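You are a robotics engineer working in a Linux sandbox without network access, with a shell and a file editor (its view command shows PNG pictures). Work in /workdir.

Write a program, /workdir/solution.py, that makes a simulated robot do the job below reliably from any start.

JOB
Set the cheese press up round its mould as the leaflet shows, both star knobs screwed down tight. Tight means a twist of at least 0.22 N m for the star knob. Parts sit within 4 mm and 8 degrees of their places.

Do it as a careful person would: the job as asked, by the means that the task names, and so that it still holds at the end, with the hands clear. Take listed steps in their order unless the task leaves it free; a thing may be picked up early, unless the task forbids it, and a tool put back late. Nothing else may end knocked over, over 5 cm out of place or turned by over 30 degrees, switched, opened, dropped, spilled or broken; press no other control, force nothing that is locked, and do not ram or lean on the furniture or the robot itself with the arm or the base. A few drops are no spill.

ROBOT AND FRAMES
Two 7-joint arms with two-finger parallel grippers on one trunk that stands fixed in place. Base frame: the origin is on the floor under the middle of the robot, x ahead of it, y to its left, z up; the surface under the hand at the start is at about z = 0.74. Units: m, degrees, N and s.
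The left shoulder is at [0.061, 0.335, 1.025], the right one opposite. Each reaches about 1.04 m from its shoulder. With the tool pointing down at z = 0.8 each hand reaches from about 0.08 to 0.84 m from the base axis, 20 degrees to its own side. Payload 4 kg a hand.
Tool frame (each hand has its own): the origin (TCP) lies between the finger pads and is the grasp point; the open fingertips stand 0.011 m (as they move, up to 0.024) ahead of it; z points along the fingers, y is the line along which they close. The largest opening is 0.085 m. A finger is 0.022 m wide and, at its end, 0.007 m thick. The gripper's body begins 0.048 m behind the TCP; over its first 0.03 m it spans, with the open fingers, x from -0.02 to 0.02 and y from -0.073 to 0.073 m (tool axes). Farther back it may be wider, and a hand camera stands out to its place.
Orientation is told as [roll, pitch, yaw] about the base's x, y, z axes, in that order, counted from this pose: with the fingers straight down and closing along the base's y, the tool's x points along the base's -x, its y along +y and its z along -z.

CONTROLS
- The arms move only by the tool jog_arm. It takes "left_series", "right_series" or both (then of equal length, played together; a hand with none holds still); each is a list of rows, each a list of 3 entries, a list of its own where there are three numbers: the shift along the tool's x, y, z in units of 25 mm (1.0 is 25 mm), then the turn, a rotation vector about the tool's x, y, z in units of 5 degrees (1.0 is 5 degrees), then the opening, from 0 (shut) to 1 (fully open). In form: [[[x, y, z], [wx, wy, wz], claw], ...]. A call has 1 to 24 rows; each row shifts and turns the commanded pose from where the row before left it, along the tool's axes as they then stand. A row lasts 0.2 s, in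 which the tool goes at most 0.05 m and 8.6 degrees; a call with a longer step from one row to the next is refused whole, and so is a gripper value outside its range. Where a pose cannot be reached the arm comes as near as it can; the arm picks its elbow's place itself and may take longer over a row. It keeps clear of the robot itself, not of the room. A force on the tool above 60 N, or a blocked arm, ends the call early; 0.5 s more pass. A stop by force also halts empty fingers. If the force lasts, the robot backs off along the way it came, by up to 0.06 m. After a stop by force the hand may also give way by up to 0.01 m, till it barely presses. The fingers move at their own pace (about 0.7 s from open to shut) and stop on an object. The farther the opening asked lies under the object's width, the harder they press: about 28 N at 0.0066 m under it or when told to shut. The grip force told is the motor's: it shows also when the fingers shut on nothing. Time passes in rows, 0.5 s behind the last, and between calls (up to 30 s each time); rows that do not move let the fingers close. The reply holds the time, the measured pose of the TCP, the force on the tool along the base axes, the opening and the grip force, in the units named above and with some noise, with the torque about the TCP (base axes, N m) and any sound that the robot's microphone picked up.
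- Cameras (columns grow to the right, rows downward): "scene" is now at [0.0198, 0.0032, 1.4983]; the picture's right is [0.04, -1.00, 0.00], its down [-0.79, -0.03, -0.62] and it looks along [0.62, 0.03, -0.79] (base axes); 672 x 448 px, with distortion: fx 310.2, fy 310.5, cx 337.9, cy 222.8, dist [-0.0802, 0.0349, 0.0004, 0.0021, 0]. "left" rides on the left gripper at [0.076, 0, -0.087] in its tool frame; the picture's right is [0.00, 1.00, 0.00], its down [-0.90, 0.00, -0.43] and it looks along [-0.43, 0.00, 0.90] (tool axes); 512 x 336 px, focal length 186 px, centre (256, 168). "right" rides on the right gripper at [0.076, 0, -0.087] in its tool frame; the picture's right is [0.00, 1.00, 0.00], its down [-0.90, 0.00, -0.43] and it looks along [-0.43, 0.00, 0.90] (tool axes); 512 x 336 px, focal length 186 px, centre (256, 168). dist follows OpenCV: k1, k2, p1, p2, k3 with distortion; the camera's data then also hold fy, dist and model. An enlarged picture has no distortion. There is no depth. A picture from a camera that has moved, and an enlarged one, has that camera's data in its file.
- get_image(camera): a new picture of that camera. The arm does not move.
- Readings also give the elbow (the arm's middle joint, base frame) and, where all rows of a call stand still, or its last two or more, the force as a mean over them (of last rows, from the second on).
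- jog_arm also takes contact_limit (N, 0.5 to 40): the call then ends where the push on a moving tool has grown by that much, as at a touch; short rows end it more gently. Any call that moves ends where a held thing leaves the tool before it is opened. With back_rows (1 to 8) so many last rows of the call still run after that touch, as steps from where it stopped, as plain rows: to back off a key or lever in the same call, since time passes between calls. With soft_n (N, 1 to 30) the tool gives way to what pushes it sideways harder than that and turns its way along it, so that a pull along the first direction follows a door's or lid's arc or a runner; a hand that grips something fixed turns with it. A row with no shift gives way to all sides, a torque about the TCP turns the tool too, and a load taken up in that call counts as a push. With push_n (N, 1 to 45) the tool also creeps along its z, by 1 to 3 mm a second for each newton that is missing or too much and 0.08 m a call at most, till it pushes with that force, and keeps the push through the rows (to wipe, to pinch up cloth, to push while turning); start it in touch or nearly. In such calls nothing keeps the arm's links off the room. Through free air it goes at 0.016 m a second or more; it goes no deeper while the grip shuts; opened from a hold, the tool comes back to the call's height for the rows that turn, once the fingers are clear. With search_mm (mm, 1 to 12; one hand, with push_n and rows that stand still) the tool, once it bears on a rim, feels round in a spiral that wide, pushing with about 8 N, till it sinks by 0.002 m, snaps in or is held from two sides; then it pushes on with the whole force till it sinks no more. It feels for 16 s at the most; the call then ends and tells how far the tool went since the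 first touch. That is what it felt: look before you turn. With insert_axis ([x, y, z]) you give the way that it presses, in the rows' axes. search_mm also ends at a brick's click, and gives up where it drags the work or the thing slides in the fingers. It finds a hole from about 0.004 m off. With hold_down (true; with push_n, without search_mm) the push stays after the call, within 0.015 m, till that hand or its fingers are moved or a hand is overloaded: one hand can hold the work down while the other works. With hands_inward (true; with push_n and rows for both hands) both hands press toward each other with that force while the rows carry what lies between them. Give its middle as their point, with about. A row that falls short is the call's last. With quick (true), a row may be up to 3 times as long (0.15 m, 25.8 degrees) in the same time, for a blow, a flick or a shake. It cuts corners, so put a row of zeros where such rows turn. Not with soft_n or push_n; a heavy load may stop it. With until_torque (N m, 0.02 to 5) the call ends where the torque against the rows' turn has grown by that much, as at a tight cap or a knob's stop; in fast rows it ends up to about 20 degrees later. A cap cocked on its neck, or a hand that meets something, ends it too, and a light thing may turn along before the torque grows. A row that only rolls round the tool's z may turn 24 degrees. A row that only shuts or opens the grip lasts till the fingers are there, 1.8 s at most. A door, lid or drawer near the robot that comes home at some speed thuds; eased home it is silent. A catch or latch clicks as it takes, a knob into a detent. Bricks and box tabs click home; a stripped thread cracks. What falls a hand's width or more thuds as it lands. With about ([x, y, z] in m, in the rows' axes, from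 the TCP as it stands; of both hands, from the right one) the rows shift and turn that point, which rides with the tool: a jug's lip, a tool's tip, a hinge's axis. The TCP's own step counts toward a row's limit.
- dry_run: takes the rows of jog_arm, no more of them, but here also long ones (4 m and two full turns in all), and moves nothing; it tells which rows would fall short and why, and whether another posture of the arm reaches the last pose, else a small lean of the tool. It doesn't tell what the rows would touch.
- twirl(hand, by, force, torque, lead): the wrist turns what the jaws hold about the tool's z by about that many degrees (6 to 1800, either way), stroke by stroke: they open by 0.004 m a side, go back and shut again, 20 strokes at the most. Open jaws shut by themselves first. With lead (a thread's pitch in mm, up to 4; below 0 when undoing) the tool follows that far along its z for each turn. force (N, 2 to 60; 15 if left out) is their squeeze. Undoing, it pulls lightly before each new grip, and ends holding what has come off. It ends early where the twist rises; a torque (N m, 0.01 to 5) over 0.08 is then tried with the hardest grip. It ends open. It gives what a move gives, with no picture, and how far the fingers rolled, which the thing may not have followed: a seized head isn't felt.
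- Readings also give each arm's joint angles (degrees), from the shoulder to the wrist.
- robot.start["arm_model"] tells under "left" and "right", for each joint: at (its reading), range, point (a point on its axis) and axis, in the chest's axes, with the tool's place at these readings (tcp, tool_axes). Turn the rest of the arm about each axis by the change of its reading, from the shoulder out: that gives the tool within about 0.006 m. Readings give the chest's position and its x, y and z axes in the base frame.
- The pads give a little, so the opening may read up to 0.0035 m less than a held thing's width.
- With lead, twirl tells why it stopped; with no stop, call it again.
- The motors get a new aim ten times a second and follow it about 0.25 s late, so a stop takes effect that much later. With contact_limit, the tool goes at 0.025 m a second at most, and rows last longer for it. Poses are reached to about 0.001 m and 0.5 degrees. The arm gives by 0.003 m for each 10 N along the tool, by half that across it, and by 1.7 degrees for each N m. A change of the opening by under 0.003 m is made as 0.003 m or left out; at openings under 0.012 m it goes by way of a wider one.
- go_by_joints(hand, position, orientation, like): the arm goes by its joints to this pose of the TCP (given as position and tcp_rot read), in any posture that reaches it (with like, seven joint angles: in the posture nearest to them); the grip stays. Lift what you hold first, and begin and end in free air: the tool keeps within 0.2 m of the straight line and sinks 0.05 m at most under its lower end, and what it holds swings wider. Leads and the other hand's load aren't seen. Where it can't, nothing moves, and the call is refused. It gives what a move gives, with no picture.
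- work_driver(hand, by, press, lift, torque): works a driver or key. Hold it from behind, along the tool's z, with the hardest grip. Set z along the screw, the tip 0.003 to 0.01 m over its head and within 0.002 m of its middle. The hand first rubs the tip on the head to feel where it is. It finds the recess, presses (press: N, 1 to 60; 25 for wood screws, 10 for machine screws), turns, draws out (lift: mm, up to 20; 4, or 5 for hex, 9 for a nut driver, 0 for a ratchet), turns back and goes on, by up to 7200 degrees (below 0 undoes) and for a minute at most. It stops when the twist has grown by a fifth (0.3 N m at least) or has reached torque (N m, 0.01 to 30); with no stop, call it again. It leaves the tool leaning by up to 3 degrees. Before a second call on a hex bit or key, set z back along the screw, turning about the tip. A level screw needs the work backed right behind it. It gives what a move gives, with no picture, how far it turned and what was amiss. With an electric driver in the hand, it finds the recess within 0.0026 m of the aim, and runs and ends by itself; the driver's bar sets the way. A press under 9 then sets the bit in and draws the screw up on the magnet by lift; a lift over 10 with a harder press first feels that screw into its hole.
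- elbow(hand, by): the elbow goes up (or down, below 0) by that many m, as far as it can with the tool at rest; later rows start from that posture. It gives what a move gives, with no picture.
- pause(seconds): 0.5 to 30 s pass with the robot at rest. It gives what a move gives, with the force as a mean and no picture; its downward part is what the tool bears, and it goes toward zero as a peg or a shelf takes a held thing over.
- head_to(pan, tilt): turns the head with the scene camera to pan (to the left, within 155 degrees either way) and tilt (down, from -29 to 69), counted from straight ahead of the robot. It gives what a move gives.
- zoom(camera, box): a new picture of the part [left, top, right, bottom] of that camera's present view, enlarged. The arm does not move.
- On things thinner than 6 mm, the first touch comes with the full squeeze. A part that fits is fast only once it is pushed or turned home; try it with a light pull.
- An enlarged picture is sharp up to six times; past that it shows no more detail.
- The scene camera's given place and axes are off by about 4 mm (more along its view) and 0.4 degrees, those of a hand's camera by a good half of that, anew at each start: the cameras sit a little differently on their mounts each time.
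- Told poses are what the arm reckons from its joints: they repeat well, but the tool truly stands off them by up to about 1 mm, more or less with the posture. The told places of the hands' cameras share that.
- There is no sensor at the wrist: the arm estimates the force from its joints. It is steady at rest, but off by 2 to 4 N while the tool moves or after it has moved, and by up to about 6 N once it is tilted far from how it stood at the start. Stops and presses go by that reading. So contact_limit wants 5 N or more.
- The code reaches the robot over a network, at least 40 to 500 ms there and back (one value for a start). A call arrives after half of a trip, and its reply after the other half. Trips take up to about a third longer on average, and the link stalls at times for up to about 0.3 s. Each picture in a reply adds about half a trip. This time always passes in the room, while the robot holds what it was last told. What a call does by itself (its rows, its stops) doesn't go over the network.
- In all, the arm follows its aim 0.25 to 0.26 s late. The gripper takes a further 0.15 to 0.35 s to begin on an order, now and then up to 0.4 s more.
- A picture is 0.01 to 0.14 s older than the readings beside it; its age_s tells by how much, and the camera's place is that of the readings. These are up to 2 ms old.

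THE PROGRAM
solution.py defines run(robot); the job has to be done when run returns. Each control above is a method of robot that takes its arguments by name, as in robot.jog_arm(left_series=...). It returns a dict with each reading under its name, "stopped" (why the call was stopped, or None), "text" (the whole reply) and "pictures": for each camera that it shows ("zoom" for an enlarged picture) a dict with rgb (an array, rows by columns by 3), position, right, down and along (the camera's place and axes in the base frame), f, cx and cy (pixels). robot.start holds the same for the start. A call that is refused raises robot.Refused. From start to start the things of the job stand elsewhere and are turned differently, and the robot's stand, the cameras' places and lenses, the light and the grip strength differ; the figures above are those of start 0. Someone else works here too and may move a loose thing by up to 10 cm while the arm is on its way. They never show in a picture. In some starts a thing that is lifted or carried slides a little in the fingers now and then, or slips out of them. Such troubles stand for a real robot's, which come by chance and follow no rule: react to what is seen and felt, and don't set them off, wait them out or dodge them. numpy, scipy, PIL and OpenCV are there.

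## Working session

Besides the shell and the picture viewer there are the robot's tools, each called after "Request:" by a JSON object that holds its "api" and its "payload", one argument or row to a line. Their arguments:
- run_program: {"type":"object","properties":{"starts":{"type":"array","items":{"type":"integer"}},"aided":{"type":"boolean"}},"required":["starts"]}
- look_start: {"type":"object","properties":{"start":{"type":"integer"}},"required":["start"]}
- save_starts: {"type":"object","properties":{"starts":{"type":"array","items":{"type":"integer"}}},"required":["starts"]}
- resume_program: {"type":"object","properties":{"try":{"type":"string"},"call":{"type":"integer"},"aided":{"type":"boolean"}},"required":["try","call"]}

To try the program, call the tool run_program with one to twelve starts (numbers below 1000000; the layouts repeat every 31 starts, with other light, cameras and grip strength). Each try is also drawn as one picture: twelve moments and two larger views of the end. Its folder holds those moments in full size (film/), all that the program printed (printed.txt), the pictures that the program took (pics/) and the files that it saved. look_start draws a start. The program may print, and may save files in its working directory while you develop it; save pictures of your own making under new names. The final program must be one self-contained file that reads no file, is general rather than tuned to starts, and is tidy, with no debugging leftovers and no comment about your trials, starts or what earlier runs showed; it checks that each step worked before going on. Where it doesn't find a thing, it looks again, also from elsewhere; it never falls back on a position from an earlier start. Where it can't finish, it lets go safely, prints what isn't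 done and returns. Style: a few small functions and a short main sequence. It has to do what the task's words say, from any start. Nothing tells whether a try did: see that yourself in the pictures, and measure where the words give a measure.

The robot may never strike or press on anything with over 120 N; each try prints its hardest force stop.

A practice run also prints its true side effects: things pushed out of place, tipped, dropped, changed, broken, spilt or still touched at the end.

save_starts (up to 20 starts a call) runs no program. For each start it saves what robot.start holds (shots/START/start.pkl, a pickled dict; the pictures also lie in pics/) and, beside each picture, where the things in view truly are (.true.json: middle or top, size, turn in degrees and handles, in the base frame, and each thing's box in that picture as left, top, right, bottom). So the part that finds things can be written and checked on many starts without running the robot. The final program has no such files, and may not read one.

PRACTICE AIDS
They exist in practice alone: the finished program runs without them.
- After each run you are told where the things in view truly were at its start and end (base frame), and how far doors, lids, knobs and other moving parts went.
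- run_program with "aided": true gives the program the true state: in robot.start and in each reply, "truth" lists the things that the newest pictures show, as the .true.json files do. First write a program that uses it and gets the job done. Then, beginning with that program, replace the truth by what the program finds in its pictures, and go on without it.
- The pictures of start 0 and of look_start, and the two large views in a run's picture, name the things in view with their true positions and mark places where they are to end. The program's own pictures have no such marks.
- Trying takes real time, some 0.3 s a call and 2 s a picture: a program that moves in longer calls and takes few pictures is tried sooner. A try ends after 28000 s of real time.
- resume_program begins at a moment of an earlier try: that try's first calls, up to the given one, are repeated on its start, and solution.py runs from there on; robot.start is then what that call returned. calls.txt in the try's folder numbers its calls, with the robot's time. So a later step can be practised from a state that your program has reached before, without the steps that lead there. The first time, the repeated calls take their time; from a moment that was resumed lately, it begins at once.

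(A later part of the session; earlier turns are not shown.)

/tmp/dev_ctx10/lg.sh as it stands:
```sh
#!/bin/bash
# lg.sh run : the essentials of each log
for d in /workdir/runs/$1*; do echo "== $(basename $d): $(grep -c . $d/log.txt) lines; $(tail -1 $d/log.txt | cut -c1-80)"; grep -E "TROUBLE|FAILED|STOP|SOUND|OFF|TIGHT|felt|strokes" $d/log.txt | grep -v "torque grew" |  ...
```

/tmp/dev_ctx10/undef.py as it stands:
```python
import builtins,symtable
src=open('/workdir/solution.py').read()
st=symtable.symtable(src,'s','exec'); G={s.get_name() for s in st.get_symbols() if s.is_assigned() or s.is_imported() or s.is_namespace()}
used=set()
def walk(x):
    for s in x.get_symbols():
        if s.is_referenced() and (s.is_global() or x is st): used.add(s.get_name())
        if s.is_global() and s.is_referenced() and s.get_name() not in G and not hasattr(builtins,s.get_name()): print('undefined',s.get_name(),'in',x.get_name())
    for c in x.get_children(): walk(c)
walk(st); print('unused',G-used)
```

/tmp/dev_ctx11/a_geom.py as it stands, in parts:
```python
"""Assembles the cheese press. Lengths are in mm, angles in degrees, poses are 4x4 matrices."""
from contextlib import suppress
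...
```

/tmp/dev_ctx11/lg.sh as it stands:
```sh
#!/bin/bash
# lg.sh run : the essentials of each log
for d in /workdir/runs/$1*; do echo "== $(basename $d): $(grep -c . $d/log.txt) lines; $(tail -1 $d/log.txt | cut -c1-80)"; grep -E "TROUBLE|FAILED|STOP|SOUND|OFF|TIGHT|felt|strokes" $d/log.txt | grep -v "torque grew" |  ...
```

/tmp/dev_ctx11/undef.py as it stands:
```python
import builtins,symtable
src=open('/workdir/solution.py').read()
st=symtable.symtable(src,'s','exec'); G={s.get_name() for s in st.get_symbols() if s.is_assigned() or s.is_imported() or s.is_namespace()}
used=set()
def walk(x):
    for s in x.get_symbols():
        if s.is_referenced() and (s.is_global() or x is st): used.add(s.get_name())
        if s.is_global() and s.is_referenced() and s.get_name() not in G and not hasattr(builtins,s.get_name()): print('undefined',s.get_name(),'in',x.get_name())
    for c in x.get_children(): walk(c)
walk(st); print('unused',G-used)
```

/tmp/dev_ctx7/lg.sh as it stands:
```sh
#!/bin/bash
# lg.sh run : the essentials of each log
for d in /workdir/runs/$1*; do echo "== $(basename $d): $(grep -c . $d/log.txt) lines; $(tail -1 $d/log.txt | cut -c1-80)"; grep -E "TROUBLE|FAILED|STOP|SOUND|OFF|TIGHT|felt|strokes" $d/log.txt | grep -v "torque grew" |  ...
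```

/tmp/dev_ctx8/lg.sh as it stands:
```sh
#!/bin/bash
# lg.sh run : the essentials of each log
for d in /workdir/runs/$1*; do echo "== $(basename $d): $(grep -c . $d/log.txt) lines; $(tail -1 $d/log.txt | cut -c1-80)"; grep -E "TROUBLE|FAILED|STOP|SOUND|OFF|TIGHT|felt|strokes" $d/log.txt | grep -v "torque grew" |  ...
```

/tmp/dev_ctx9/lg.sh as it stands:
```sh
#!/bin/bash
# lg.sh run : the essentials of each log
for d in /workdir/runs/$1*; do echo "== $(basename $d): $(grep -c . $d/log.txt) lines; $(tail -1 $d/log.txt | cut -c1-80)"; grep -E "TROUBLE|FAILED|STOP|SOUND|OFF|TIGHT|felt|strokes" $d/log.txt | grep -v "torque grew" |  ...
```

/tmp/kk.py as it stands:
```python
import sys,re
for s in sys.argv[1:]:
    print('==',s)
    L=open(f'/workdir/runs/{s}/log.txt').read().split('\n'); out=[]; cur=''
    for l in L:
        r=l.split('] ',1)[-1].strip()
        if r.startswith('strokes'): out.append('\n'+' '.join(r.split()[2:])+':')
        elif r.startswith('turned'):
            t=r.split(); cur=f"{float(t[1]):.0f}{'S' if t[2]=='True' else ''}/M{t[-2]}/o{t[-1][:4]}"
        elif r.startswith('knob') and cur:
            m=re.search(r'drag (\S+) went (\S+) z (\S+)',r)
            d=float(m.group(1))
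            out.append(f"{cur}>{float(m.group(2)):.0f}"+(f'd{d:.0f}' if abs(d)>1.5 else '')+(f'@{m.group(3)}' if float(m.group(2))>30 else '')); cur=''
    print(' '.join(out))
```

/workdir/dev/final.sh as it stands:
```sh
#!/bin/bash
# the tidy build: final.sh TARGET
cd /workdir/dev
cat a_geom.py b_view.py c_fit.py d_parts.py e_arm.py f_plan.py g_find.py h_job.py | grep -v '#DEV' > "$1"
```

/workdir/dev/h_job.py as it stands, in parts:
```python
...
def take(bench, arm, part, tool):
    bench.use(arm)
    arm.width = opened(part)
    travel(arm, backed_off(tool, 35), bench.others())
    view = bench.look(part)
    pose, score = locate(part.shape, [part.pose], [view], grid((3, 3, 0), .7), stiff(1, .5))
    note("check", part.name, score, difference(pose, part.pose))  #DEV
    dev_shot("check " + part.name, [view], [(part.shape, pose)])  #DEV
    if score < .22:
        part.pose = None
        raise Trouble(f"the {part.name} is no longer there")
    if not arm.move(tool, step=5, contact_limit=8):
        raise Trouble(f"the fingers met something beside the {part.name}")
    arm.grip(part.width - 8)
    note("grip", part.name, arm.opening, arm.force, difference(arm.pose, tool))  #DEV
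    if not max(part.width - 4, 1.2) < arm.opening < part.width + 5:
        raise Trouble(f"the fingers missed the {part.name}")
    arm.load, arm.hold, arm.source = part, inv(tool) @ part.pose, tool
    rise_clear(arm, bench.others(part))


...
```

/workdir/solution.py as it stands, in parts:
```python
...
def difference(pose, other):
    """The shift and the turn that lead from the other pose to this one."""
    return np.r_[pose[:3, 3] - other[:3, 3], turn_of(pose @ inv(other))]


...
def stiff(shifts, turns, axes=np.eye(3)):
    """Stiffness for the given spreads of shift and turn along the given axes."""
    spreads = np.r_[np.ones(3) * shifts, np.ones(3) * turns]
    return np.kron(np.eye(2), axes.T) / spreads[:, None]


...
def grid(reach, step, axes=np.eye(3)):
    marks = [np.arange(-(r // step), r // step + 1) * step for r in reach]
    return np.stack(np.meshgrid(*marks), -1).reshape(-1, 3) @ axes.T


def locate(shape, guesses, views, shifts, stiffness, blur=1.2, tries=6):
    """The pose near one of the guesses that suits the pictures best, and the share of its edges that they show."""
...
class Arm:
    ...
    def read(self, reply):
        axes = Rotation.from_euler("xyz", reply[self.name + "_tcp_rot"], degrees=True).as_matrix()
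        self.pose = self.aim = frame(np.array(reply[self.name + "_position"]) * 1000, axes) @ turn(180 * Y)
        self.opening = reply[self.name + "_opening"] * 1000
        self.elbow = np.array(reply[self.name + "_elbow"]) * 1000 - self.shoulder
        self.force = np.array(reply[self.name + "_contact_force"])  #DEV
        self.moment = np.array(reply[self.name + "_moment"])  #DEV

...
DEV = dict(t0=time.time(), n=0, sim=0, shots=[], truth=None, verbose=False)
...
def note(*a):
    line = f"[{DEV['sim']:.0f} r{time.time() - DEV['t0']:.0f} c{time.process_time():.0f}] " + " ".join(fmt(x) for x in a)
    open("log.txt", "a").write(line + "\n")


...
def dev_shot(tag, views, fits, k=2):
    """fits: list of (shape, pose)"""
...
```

```bash
cd /workdir && dev/lg.sh 037 | grep -v strokes | cut -c1-150
```

```text
== 037_start186: 339 lines; [1732 r3391 c364] DONE
117 STOP left  row 9 : contact [587.7 20.4 805.9] [-1.7 -0.5 1. ]
1501 TIGHT 0 2200.01
1687 TIGHT 1 171.46
1732 TIGHT 2 0.78
== 037_start187: 341 lines; [1891 r3428 c366]     resync [ 1.5  -0.8  -0.4   0.19  0.12 -0.1 ]
86 OFF left [-0.58 -0.37 -3.51 0.26 0.15 0.1 ] [ 5.2 50.6 -27.8 70.6 23.8 64.5 25.3] []
1621 TIGHT 0 2219.15
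1826 TIGHT 1 170.89
1882 TIGHT 2 0.02
== 037_start188: 377 lines; [1824 r3563 c416] DONE
360 STOP right  row 20 : contact [617.1 -32.3 908. ] [0.8 1.6 1.6]
365 STOP right  row 2 : it sank and bears again, or is held from two sides; the commande [618.2 -31.5 872.4] [-1.2 -0.2 2.2]
365 felt [ 0.94 0.8 -0.23 1.48 -0.06 0.43] [-1.2 -0.2 2.2] [ 0.09 -0.55 0.14]
693 SOUND ['heard: thud']
693 STOP right  row 7 : the held thing left the tool; the commanded pose is now the meas [ 566.6 -218.8 1003.7] [ 0.3 -0.1 -0.6]
693 TROUBLE the pin slipped out
850 STOP left  row 20 : contact [618.2 -30. 927.3] [ 0.8 -1.3 3.2]
876 TROUBLE the knob is not where it was expected
1581 TIGHT 0 2217.34
1758 TIGHT 1 171.68
1824 TIGHT 2 -0.84
== 037_start189: 385 lines; [1835 r3517 c418]     resync [-1.6  -1.2   0.2   0.14 -0.04 -0.  ]
656 STOP right  row 22 : contact [567.5 -51.8 908.7] [1.2 0.5 1.5]
676 OFF right [ -0.5 -2.4 -16.7 1.8 0.09 -0.53] [ -5.6 45.6 -18.7 91.1 -45.9 49. 115.7] []
676 felt [-0.57 -2.32 -6.28 1.54 0.11 -0.44] [4.5 4.5 4.2] [ 0.15 -0.13 -0.15]
682 OFF right [-2.86 -1.5 -3.95 -0.3 0.07 -0.83] [ -5.5 40.5 -18.2 90.3 -44.6 52.7 110.2] []
694 TROUBLE the spring does not sit right
788 STOP right  row 14 : contact [566.8 48. 917.7] [3.5 2.7 0.9]
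797 TROUBLE the pin does not sit right
1615 TIGHT 0 2205.57
1784 TIGHT 1 170.59
1825 TIGHT 2 -0.83
== 037_start190: 373 lines; [1687 r3481 c376] DONE
343 STOP left  row 20 : contact [679. 59.5 911.1] [-1.5 -1.6 0.5]
351 STOP left  row 2 : it sank and bears again, or is held from two sides; the commanded [679. 58.1 876.1] [ 0.4 -0.9 0.3]
351 felt [ 0.14 -1.39 1.06 2.18 -0.18 0.71] [ 0.4 -0.9 0.3] [-0.04 -0.04 -0.09]
410 STOP left  row 21 : contact [677. 143.5 902.4] [ 2.2 -0.8 0.1]
420 STOP left  row 2 : it sank and bears again, or is held from two sides; the commanded [678. 144.3 882.8] [ 0.5 -0.9 0.8]
420 felt [ 0.85 0.13 -6.96 -0.01 0.73 -0.7 ] [ 0.5 -0.9 0.8] [ 0.02 -0.19 -0.05]
1114 OFF left [-1.1 -1.2 3.5 0.09 0.05 -0. ] [-37.5 7.3 12.6 97.4 -1.5 75.4 110.4] []
1455 TIGHT 0 2232.19
1646 TIGHT 1 171.61
1687 TIGHT 2 -0.07
== 037_start191: 390 lines; [1793 r3666 c423]     resync [-1.5  -1.    0.7  -0.05  0.09  0.4 ]
260 OFF right [-2.1 1.9 2.1 0.05 0.09 -0.3 ] [-49.6 7.6 -1.2 97.2 0.2 75.3 108.1] []
1581 TIGHT 0 2235.31
1747 TIGHT 1 171.53
1783 TIGHT 2 0.58
== 037_start192: 389 lines; [1884 r3730 c410]     resync [ 2.1 -1.8  0.7 -0.   0.   0.3]
789 OFF left [ 5.61 -4.3 -1.76 -0.6 -0.77 0.08] [ 38.1 42.5 -7.1 100.7 8.2 36.3 -50. ] []
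792 OFF left [-4.1 3.24 -8.1 0.5 1. 0. ] [ 37.2 38.2 -8.1 99.1 7. 43.3 -48.8] []
1640 TIGHT 0 2212.53
1833 TIGHT 1 170.89
1874 TIGHT 2 0.45
== 037_start193: 351 lines; [1807 r3533 c372] DONE
383 STOP left  row 21 : contact [583.6 -10.8 901.5] [0.4 0.5 2.5]
389 STOP left  row 2 : it sank and bears again, or is held from two sides; the commanded [584. -10.3 873.4] [0.8 1.7 1.9]
389 felt [ 0.49 0.23 1.23 -2.91 0.17 0.06] [0.8 1.7 1.9] [-0.22 0.11 -0.01]
821 STOP right  row 14 : contact [583.8 -11.4 930.2] [ 2.6 2.4 -1.9]
841 OFF right [ 1.2 -0.1 -9.6 0.2 -0.1 -0. ] [28. 47.7 -7.2 57.3 5.4 75.2 55.7] []
841 felt [ 1.9 0.32 -0.21 0.22 -0.04 0.18] [-1. 3.7 6.5] [-0.3 0.36 -0.18]
847 OFF right [ 0.98 -2.2 -5.03 -0. 0. 1. ] [27.8 46.1 -7.7 51.9 5.5 82.1 57.1] []
1558 TIGHT 0 2209.71
1753 TIGHT 1 171.73
1769 OFF right [-2.58 0.73 -2.8 -0.19 0.07 0.35] [ 13.7 38.4 -22.6 69.9 14.4 74.5 124. ] []
1807 TIGHT 2 -0.33
== 037_start194: 351 lines; [1693 r3462 c376] DONE
133 OFF right [-2.3 1.8 -3.78 -0.29 0.16 0.51] [ 2. 55.2 -31.5 58.9 26.9 72.5 50.9] []
301 STOP left  row 20 : contact [626. 32.6 854.3] [-1.6 0.3 1.3]
1476 TIGHT 0 2212.26
1652 TIGHT 1 170.34
1693 TIGHT 2 0.73
== 037_start195: 373 lines; [1947 r3809 c421] DONE
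343 TIGHT travel 16.94 17.98
384 STOP left  row 19 : contact [648.6 112.7 915.8] [-1.6 3.3 4. ]
393 STOP left  row 2 : it sank and bears again, or is held from two sides; the commanded [649.4 114.4 876.7] [-2.6 1.7 2.1]
393 felt [ 0.61 1.88 -1.6 -2.38 0.12 0.01] [-2.6 1.7 2.1] [-0.25 -0.22 -0.01]
705 TROUBLE the spring is not where it was expected
1655 TIGHT 0 2202.91
1894 TIGHT 1 171.14
1947 TIGHT 2 0.18
== 037_start196: 345 lines; [1629 r3349 c390] DONE
119 TROUBLE the tray slipped out
1430 TIGHT 0 2206.51
1593 TIGHT 1 170.80
1629 TIGHT 2 -1.97
== 037_start197: 463 lines; [2315 r4285 c494]     resync [-1.3  -1.5   0.5   0.05 -0.09  0.2 ]
107 STOP left  row 6 : the held thing left the tool; the commanded pose is now the measu [728. 312.5 927.1] [ 0.6 -0.4 1.5]
107 TROUBLE the tray slipped out
677 STOP right  row 20 : contact [733.2 2.6 910.7] [ 0.2 -3.1 2.4]
681 STOP right  row 2 : it sank and bears again, or is held from two sides; the commande [732.7 1.6 884.5] [-0.2 -0.2 0.8]
681 felt [-0.81 -1.13 -4.07 0.81 -0.55 0.02] [-0.2 -0.2 0.8] [ 0. 0.06 -0.06]
727 TROUBLE the spring is not where it was expected
1009 STOP left  row 3 : the held thing left the tool; the commanded pose is now the measu [508.4 127.7 787.9] [0.7 0. 0.5]
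1009 TROUBLE the dark bar slipped out
2046 TIGHT 0 2228.57
2261 TIGHT 1 171.67
2304 TIGHT 2 0.21
```

```bash
cd /workdir && python3 /tmp/kk.py $(cd runs; ls -d 037*) | python3 -c "
import sys,re
for l in sys.stdin:
    l=l.strip()
    if not l: continue
    if l.startswith('=='): print(l); continue
    head,rest=l.split(':',1); s=rest.split()
    print('  ',head,len(s),'strokes ...',' '.join(re.sub(r'/o[0-9.]+','',x) for x in s[-7:]))
"
```

```text
== 037_start186
   left 0.00 75.56 210 11 strokes ... 210/M-0.04>209@160.36 210/M0.05>211@159.63 210/M0.09>210@158.90 210/M0.00>210@158.17 210/M-0.02>211@157.44 210/M0.06>210@156.71 45/M-0.02>45@156.55
   right 0.00 123.47 210 18 strokes ... 8/M-0.03>8 14/M0.09>14 14/M0.06>8 14/M0.14>13 14/M0.17>13 3S/M-0.12>-0 1S/M-0.09>-1
   left 0.00 75.56 210 16 strokes ... 14/M0.04>14 14/M0.08>13 14/M0.25>14 14/M0.28>14 11S/M0.09>9 1S/M0.04>-1 2S/M0.16>1
   right 0.00 156.01 270 2 strokes ... 2S/M-0.05>1 1S/M-0.23>-0
== 037_start187
   right 0.00 168.24 270 8 strokes ... 270/M-0.08>270@162.13 270/M-0.26>268@161.20 270/M0.05>270@160.26 270/M-0.01>270@159.32 270/M-0.08>270@158.39 270/M-0.01>270@157.45 259/M-0.19>259@156.55
   right 0.00 131.61 210 19 strokes ... 14/M0.02>13 14/M0.20>14 14/M0.09>13 14/M0.24>13 14/M0.09>11 5S/M-0.04>2 1S/M0.16>-0
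   right 0.00 166.44 270 16 strokes ... 14/M-0.01>14 14/M0.22>14 14/M0.04>13 7S/M0.17>7 6S/M0.14>5 0S/M-0.05>-1 2S/M-0.14>-0
   right 0.00 128.32 210 4 strokes ... 8/M0.35>1 8/M0.22>0 2S/M0.10>-1 2S/M-0.07>-0
== 037_start188
   left 0.00 81.59 210 11 strokes ... 210/M0.04>209@160.35 210/M-0.06>208@159.63 210/M0.12>212@158.89 210/M0.00>211@158.16 210/M0.10>211@157.43 210/M0.11>210@156.70 43/M-0.02>43@156.55
   right 0.00 134.27 210 21 strokes ... 14/M0.24>15 14/M0.08>14 9S/M0.13>8 5S/M0.16>1 7/M0.42>0 7/M0.24>-0 7/M0.43>-0
   left 0.00 81.58 210 16 strokes ... 14/M0.10>15 14/M0.30>13 14/M0.20>14 14/M0.46>13 14/M0.00>0 4S/M-0.05>-1 2S/M0.02>1
   right 0.00 121.31 210 5 strokes ... 7/M0.40>0 8/M0.41>0 8/M0.41>0 7/M0.71>0 1S/M0.02>-1
== 037_start189
   left 0.00 75.60 210 11 strokes ... 210/M-0.09>210@160.35 210/M-0.03>210@159.62 210/M0.04>210@158.89 210/M-0.17>211@158.16 210/M0.03>210@157.43 210/M-0.14>210@156.70 42/M-0.07>41@156.55
   left 0.00 76.62 210 18 strokes ... 8/M-0.08>8 14/M0.10>14 14/M0.26>13 14/M0.24>14 14/M0.30>12 12S/M-0.07>-1 1S/M-0.02>-1
   left 0.00 89.62 210 16 strokes ... 14/M-0.01>14 14/M0.01>14 14/M-0.02>14 13/M0.24>10 14/M-0.10>-0 7/M0.25>0 1S/M-0.21>-1
   left 0.00 74.37 210 3 strokes ... 8/M0.03>1 6S/M-0.08>-0 1S/M-0.11>-2d2
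== 037_start190
   left 0.00 119.79 270 8 strokes ... 270/M-0.21>269@162.13 270/M-0.02>271@161.19 270/M-0.07>270@160.25 270/M-0.12>270@159.31 270/M-0.04>270@158.38 270/M-0.09>270@157.44 255/M-0.10>255@156.55
   right 22.00 104.68 150 24 strokes ... 14/M0.22>14 14/M0.13>14 14/M0.25>14 14/M0.38>14 14/M0.31>14 4S/M0.10>3 4S/M0.20>1d2
   left 0.00 81.42 210 17 strokes ... 14/M-0.06>14 14/M-0.02>13 14/M0.14>14 13/M0.40>9 13/M0.26>1 8/M0.14>-1 3S/M-0.12>0
   right 0.00 128.40 210 2 strokes ... 7S/M0.18>-1 1S/M0.13>1
== 037_start191
   left 33.00 60.94 150 15 strokes ... 150/M-0.14>150@159.31 150/M-0.16>152@158.78 150/M0.01>150@158.26 150/M-0.09>150@157.74 150/M0.03>150@157.22 150/M0.01>150@156.70 42/M-0.18>42@156.55
   left 33.00 14.30 90 33 strokes ... 14/M0.22>14 14/M0.17>14 14/M0.02>14 14/M0.21>14 14/M-0.06>14 3S/M-0.18>1 2S/M-0.15>0
   left 12.00 27.34 90 16 strokes ... 14/M-0.11>10 14/M0.01>13 14/M0.06>13 14/M-0.17>13 14/M-0.07>6 3S/M-0.23>-0 7/M0.10>0d6
   left 22.00 17.15 90 3 strokes ... 7/M0.39>1 2S/M0.10>-1 5S/M-0.22>0d3
== 037_start192
   left 22.00 11.50 90 24 strokes ... 90/M0.16>90@158.37 90/M-0.02>91@158.06 90/M-0.12>90@157.74 90/M-0.03>90@157.43 90/M-0.01>90@157.12 90/M-0.02>91@156.80 72/M-0.04>72@156.55
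   right 0.00 116.31 210 20 strokes ... 14/M0.08>14 14/M0.10>14 14/M0.08>14 14/M0.32>4 8/M0.23>-0 8/M0.07>-0 3S/M0.07>-0
   left 12.00 26.86 90 17 strokes ... 14/M0.10>14 14/M0.04>13 14/M0.11>14 13/M-0.02>0 8/M0.00>-1 8/M-0.15>2d-2 6S/M-0.29>-2d4
   right 0.00 120.15 210 2 strokes ... 4S/M0.07>-1 1S/M0.03>1
== 037_start193
   left 0.00 74.41 210 11 strokes ... 210/M0.02>210@160.36 210/M-0.05>211@159.63 210/M0.01>210@158.90 210/M-0.03>210@158.17 210/M-0.10>210@157.44 210/M-0.02>208@156.72 47/M-0.10>47@156.55
   right 0.00 135.67 210 18 strokes ... 8/M-0.03>7 14/M0.11>14 14/M0.06>13 14/M0.11>14 14/M0.25>14 6S/M0.06>4 7/M0.38>1d6
   left 0.00 110.21 270 16 strokes ... 14/M-0.05>13 14/M0.11>14 14/M0.06>14 14/M0.19>14 14/M-0.03>-0 4S/M-0.11>-1 7/M0.19>1d6
   right 0.00 159.35 270 3 strokes ... 7/M0.37>-0 3S/M0.04>-1 1S/M0.06>1
== 037_start194
   left 0.00 77.15 210 11 strokes ... 210/M0.01>211@160.35 210/M-0.02>211@159.62 210/M0.15>210@158.90 210/M-0.05>210@158.17 210/M0.17>210@157.44 210/M0.05>209@156.71 46/M0.01>46@156.55
   right 0.00 136.72 210 20 strokes ... 14/M0.23>14 14/M0.16>14 14/M0.21>14 13/M0.42>6 14/M0.32>-1 7S/M0.13>1 1S/M0.00>-2
   left 0.00 88.31 210 16 strokes ... 14/M0.14>14 14/M0.32>13 14/M0.12>14 13/M0.31>13 14/M0.17>0 5S/M0.04>-1 2S/M-0.02>-1d2
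   right 0.00 138.89 210 2 strokes ... 4S/M0.16>1 2S/M0.06>-0
== 037_start195
   left 0.00 79.54 210 11 strokes ... 210/M-0.01>210@160.36 210/M0.01>211@159.63 210/M-0.06>211@158.89 210/M0.05>209@158.16 210/M-0.09>210@157.44 210/M0.01>210@156.71 44/M0.03>43@156.56
   right 0.00 125.19 210 18 strokes ... 8/M-0.12>8 14/M-0.09>14 14/M-0.18>14 14/M-0.13>14 14/M-0.04>9 11S/M-0.23>-2 4S/M-0.10>1
   left 0.00 79.38 210 19 strokes ... 14/M0.12>14 11S/M-0.02>10 13/M0.30>0 8/M0.29>-0 7/M0.50>0 7/M0.46>0 8/M0.16>-0
   right 0.00 126.74 210 3 strokes ... 8/M-0.02>-0 7S/M-0.08>1 1S/M-0.14>-0
== 037_start196
   right 0.00 167.18 270 8 strokes ... 270/M0.03>270@162.13 270/M0.09>270@161.19 270/M0.16>270@160.26 270/M0.04>270@159.32 270/M0.07>270@158.38 270/M0.01>271@157.44 255/M0.05>255@156.55
   right 0.00 151.87 270 16 strokes ... 14/M0.16>14 14/M0.01>15 14/M0.08>13 13/M0.35>12 14/M0.20>0 8/M0.05>-0 5S/M-0.08>0
   right 0.00 165.80 270 16 strokes ... 14/M0.14>13 14/M0.14>14 14/M0.21>13 13/M0.37>12 14/M0.16>-0 8/M0.21>0 3S/M0.01>-0
   right 0.00 117.37 210 3 strokes ... 7/M0.25>-0 2S/M0.01>-1 1S/M0.13>-1d2
== 037_start197
   left 22.00 60.57 150 15 strokes ... 150/M-0.24>150@159.31 150/M-0.28>151@158.79 150/M-0.02>153@158.26 150/M-0.16>149@157.74 150/M-0.37>148@157.23 150/M-0.24>149@156.71 47/M-0.35>46@156.55
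   left 22.00 18.35 90 33 strokes ... 14/M-0.23>14 14/M-0.23>14 14/M-0.14>14 14/M-0.24>14 12S/M-0.23>7 11S/M-0.29>-0 1S/M-0.39>-0
   left 22.00 57.34 150 17 strokes ... 13/M-0.33>14 14/M-0.20>13 11S/M-0.42>10 2S/M-0.28>-0 7/M0.12>-0 7/M0.00>-0 8/M-0.36>0
   left 22.00 17.49 90 3 strokes ... 8/M-0.31>0 4S/M-0.28>-0 1S/M-0.41>0
```

```bash
cd /workdir/runs && awk -F'[][ ]' '$2>=640 && $2<=850' 037_start189/log.txt | cut -c1-210; echo; awk -F'[][ ]' '$2>=770 && $2<=815' 037_start192/log.txt | cut -c1-210
```

```text
[645 r1127 c184]   elbow right 19.24 9.20 [-0.3 -0.1  0.   0.   0.  -0. ]
[645 r1133 c186] held spring steady [(0.52, [1.0, 0.0, 0.8, -0.1, 0.0, 0.0]), (0.42, [1.6, 0.0, -1.6, -0.2, 3.0, 0.1]), (0.54, [1.4, 0.0, 0.3, -0.2, 0.1, -0.1])] 21.60
[645 r1139 c188]   base 0.62 [-0.77  0.32  0.    0.    0.   -0.15] 8
[651 r1144 c188] above [ 0.13  0.08 -0.28 -0.26  0.02  0.09]
[656 r1153 c188]   STOP right jog_arm stopped in row 22 (right hand): the force on the tool changed by as much as was asked; the comm [567.5 -51.8 908.7] [1.2 0.5 1.5]
[656 r1153 c188] lowered [-0.07  0.08 10.42 -0.26  0.02  0.09] [ 1.9  2.9 -3.3] [1.2 0.5 1.5] [-0.23 -0.1   0.23]
[675 r1219 c188]     LAG right [ -0.5   -2.4  -16.8    1.8    0.09  -0.53] [4.7 4.5 4.3]
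[676 r1224 c188]     OFF right [ -0.5   -2.4  -16.7    1.8    0.09  -0.53] [ -5.6  45.6 -18.7  91.1 -45.9  49.  115.7] []
[676 r1224 c188] felt [-0.57 -2.32 -6.28  1.54  0.11 -0.44] [4.5 4.5 4.2] [ 0.15 -0.13 -0.15]
[681 r1230 c188]     LAG right [-2.86 -1.5  -3.75 -0.3   0.07 -0.83] [ 0.3  0.4 -1. ]
[682 r1231 c188]     OFF right [-2.86 -1.5  -3.95 -0.3   0.07 -0.83] [ -5.5  40.5 -18.2  90.3 -44.6  52.7 110.2] []
[694 r1241 c189]   elbow right 27.70 13.72 [ 0.  -0.1  0.   0.  -0.  -0. ]
[694 r1258 c194]   ends [(24, 0.43, 38)]
[694 r1258 c194] inspect spring 0.43 2 [560.18 -28.98 860.83] 24.24 [-3.21  2.48  0.91]
[694 r1266 c196]   base 0.39 [ 0.51 -0.3   0.    0.   -0.   -0.03] 8
[694 r1274 c198]   base 0.39 [ 0.7  -0.31  0.    0.    0.   -0.16] 24
[694 r1274 c198] placed spring [-7.59  5.51 -3.67] 24.24
[694 r1274 c198] TROUBLE the spring does not sit right
[720 r1299 c201]   base 0.43 [-0.27  0.71 -0.   -0.   -0.   -0.06] 24
[732 r1320 c207]   ends [(2, 0.39, 30)]
[743 r1326 c207]   elbow right 25.02 13.36 [-0.1  0.8 -0.3  0.1  0.1  0.1]
[743 r1351 c214]   ends [(2, 0.41, 46)]
[743 r1351 c214] inspect spring 0.41 3 [565.73 -36.77 858.16] 2.38 [ 2.26 -3.81 -1.46]
[743 r1360 c217]   base 0.46 [ 0.31  0.33 -0.    0.   -0.   -0.16] 8
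[743 r1360 c217] placed spring [-1.76 -3.31 -6.34] 2.38
[757 r1368 c218]     resync [ 0.03 -1.61  0.89 -0.45  0.24 -0.  ]
[762 r1376 c219]   ends [(0, 0.57, 132), (180, 0.47, 56)]
[762 r1376 c219] inspect pin 0.57 2 [ 523.39 -142.32  751.67] 0.34 [-6.6   1.82  1.86]
[762 r1376 c219] plan pin 0.45 (right 0.00 0.00 130.81 105.35)
[768 r1381 c220] check pin 0.61 [ 0.72 -0.69  0.31 -0.12 -0.09  0.  ]
[773 r1386 c220] grip pin 8.00 [ 3.4 -3.   0. ] [ 0.41  0.32 -0.27  0.2  -0.23 -0.01]
[780 r1399 c221] held pin steady [(0.66, [-0.5, 0.0, -0.4, 0.1, 0.4, -0.1]), (0.66, [-0.0, 0.0, -1.0, 0.1, 0.2, -0.0]), (0.66, [-0.5, 0.0, -0.3, 0.1, 0.5, -0.0])] 8.00
[780 r1402 c222]   base 0.69 [-0.56 -1.58 -0.    0.    0.    0.14] 8
[780 r1404 c223] host pale bar 0.60 [ 0.48  0.24  0.    0.    0.   -0.  ] [-0.92 -0.47 96.5 ]
[784 r1406 c223] above [ 0.18  0.76  0.22  0.25 -0.07  0.05]
[788 r1416 c223]   STOP right jog_arm stopped in row 14 (right hand): the force on the tool changed by as much as was asked; the comm [566.8  48.  917.7] [3.5 2.7 0.9]
[788 r1416 c223] lowered [ 0.08  1.06  1.12  0.28 -0.17  0.06] [ 2.2 -0.2 -1.4] [3.5 2.7 0.9] [0.07 0.49 0.05]
[797 r1437 c224]   ends [(10, 0.63, 142), (170, 0.51, 74)]
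[797 r1437 c225] inspect pin 0.63 2 [566.58  48.53 853.17] 9.78 [ 0.09 -4.45  1.08]
[797 r1444 c226]   base 0.52 [-0.13  0.13  0.    0.    0.   -0.1 ] 8
[797 r1445 c227] placed pin [-0.2   2.05  2.67] 9.78
[797 r1445 c227] TROUBLE the pin does not sit right
[808 r1452 c227]   elbow right 19.86 12.36 [ 0.1  0.   0.2 -0.   0.   0. ]
[815 r1461 c229]   base 0.43 [ 0.28  0.73  0.   -0.   -0.   -0.09] 24
[825 r1474 c231]   ends [(10, 0.65, 142), (173, 0.37, 25)]
[825 r1474 c231] inspect pin 0.65 2 [566.35  48.61 853.26] 9.75 [-0.21  0.1   0.1 ]
[825 r1478 c233]   base 0.51 [-0.28  0.22  0.   -0.   -0.    0.25] 8
[825 r1478 c233] placed pin [-0.43  1.17  2.76] 9.75
[825 r1478 c233] plan pin 0.54 (left 9.75 0.00 -29.50 -134.44)
[844 r1491 c233] check pin 0.68 [0.68 0.71 0.45 0.07 0.02 0.  ]
[848 r1497 c233] grip pin 8.00 [2.3 1.8 1.7] [-0.33  1.37  0.13 -0.    0.21 -0.08]

[788 r1309 c193]     LAG left [ 5.71 -4.3  -1.76 -0.6  -0.77  0.08] [ 5.6 -1.7 11.3]
[789 r1311 c193]     OFF left [ 5.61 -4.3  -1.76 -0.6  -0.77  0.08] [ 38.1  42.5  -7.1 100.7   8.2  36.3 -50. ] []
[789 r1311 c193] dragged [-13.51   6.74  -0.92  -0.6   -0.8    0.1 ] [ 5.6 -1.6 11.3]
[791 r1313 c193]     LAG left [-4.    3.24 -8.    0.5   1.    0.  ] [-1.3  1.6  0.3]
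[792 r1314 c193]     OFF left [-4.1   3.24 -8.1   0.5   1.    0.  ] [ 37.2  38.2  -8.1  99.1   7.   43.3 -48.8] []
[799 r1319 c193]   elbow left 18.49 11.17 [-0.1 -0.1  0.1  0.  -0.   0. ]
[799 r1334 c197]   ends [(0, 0.77, 193)]
[799 r1334 c197] inspect dark bar 0.77 2 [405.68   9.66 739.95] 0.43 [-3.76  2.67 -0.05]
[799 r1339 c198] plan dark bar 5.46 (right 33.00 33.00 -92.67 -93.29)
```

View /workdir/runs/037_start189/film.png

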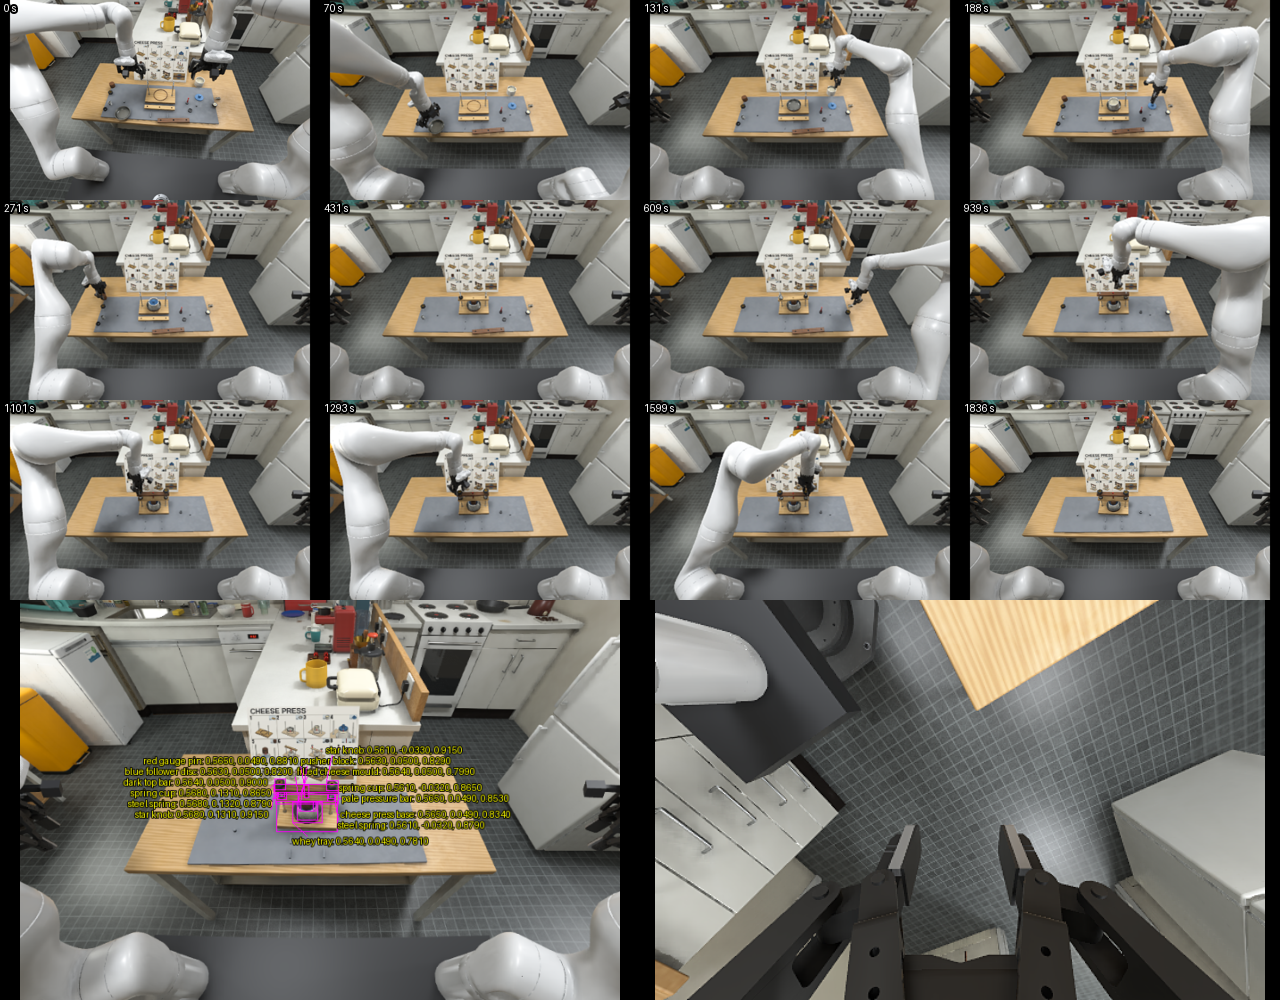

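```bash
cd /workdir/dev && python3 - <<'E'
s=open('a_geom.py').read()
a='"""Assembles the cheese press. Lengths are in mm, angles in degrees, poses are 4x4 matrices."""'
b='''"""Sets the cheese press up round its mould in the leaflet's order, and screws both star knobs down tight.

Each part is found by fitting its shape to the edges in the pictures, carried to its seat, and looked at there.
Lengths are in mm, angles in degrees, poses are 4x4 matrices.
"""'''
assert a in s; open('a_geom.py','w').write(s.replace(a,b))
E
./final.sh /workdir/solution.py && cd /workdir && python3 -m py_compile solution.py && python3 dev/undef.py && grep -n -i -E "note\(|dev_|DEV|open\(|pickle|truth|Counted|save_state|trial|earlier|start [0-9]" solution.py; grep -n "#" solution.py; python3 - <<'E'
import ast,re
src=open('/workdir/solution.py').read()
t=ast.parse(src)
# locals that are assigned but never read, attributes that are set but never read
for f in ast.walk(t):
    if isinstance(f,ast.FunctionDef):
        st={n.id for n in ast.walk(f) if isinstance(n,ast.Name) and isinstance(n.ctx,ast.Store)}|{a.arg for a in f.args.args}
        ld={n.id for n in ast.walk(f) if isinstance(n,ast.Name) and isinstance(n.ctx,ast.Load)}
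        u=st-ld-{'_','self'}
        if u: print('unused in',f.name,u)
        n=f.end_lineno-f.lineno+1
        if n>24: print('long',f.name,n)
sa={n.attr for n in ast.walk(t) if isinstance(n,ast.Attribute) and isinstance(n.ctx,ast.Store)}
la={n.attr for n in ast.walk(t) if isinstance(n,ast.Attribute) and isinstance(n.ctx,ast.Load)}
print('attrs never read',sa-la)
meth={f.name for c in t.body if isinstance(c,ast.ClassDef) for f in c.body if isinstance(f,ast.FunctionDef)}
print('methods never used',meth-la)
print(len(re.findall(r'\n\n\n\n',src)),'triple blank lines')
E
tail -32 solution.py; rm -rf __pycache__
```

```text
unused {'run'}
632:        """The camera's heading round the tool, counted so that it never passes the wrist's stop."""
20:# ---------------------------------------------------------------- poses
70:# ---------------------------------------------------------------- shapes
159:# ---------------------------------------------------------------- pictures
263:# ---------------------------------------------------------------- fitting shapes to pictures
361:# ---------------------------------------------------------------- the parts
366:# Redness, blueness, brightness and busyness against the board's grey, in the order of finding.
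503:# ---------------------------------------------------------------- the arms
700:# ---------------------------------------------------------------- planning
886:# ---------------------------------------------------------------- finding things
1016:# ---------------------------------------------------------------- the bench
1106:# ---------------------------------------------------------------- looking
1271:# ---------------------------------------------------------------- carrying
1477:# ---------------------------------------------------------------- screwing down
1600:# ---------------------------------------------------------------- the job
long inspect 25
unused in take {'pose'}
long measure_load 26
unused in withdraw {'attempt'}
attrs never read set()
methods never used {'__init__', '__add__', '__post_init__'}
0 triple blank lines
        draw_off(hand.arm)
        if visit and hand.gone < 10:
            return
    raise Trouble("the knobs do not stay tight")


# ---------------------------------------------------------------- the job

def withdraw(bench, attempt):
    free_hand(bench)
    bench.use(None)


def set_up_press(bench):
    for arm in bench.arms:
        persist(bench, partial(unfold, arm), f"the {arm.name} arm could not be made ready")
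    persist(bench, partial(find_all, bench), "the press was not found")
    for step in bench.steps:
        assemble(bench, step)
    persist(bench, partial(screw_down, bench), "the knobs could not be tightened")


def run(robot):
    bench = Bench(robot)
    try:
        set_up_press(bench)
        print("The press is set up and both knobs are tight.")
    except Trouble as trouble:
        missing = ", ".join(part.name for part in bench.loose()) or "none"
        print(f"Not done: {trouble}. The knobs are not tight. Parts not in place: {missing}.")
    with suppress(Trouble):
        persist(bench, partial(withdraw, bench), "the hands are not clear")
```

```bash
cd /workdir/dev && python3 - <<'E'
def sub(f,a,b):
    s=open(f).read(); assert s.count(a)==1,(f,a,s.count(a)); open(f,'w').write(s.replace(a,b))
sub('h_job.py','''    pose, score = locate(part.shape, [part.pose], [view], grid((3, 3, 0), .7), stiff(1, .5))
    note("check", part.name, score, difference(pose, part.pose))  #DEV
    dev_shot("check " + part.name, [view], [(part.shape, pose)])  #DEV
''','''    _, score = locate(part.shape, [part.pose], [view], grid((3, 3, 0), .7), stiff(1, .5))
    note("check", part.name, score, difference(_, part.pose))  #DEV
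    dev_shot("check " + part.name, [view], [(part.shape, _)])  #DEV
''')
E
./final.sh /workdir/solution.py && cd /workdir && python3 -c "import ast;ast.parse(open('solution.py').read())" && python3 dev/undef.py && grep -c DEV solution.py; cp solution.py /tmp/sol_final1.py; md5sum solution.py
```

```text
unused {'run'}
0
75597ef1c486d183d566fec426cf72cd  solution.py
```

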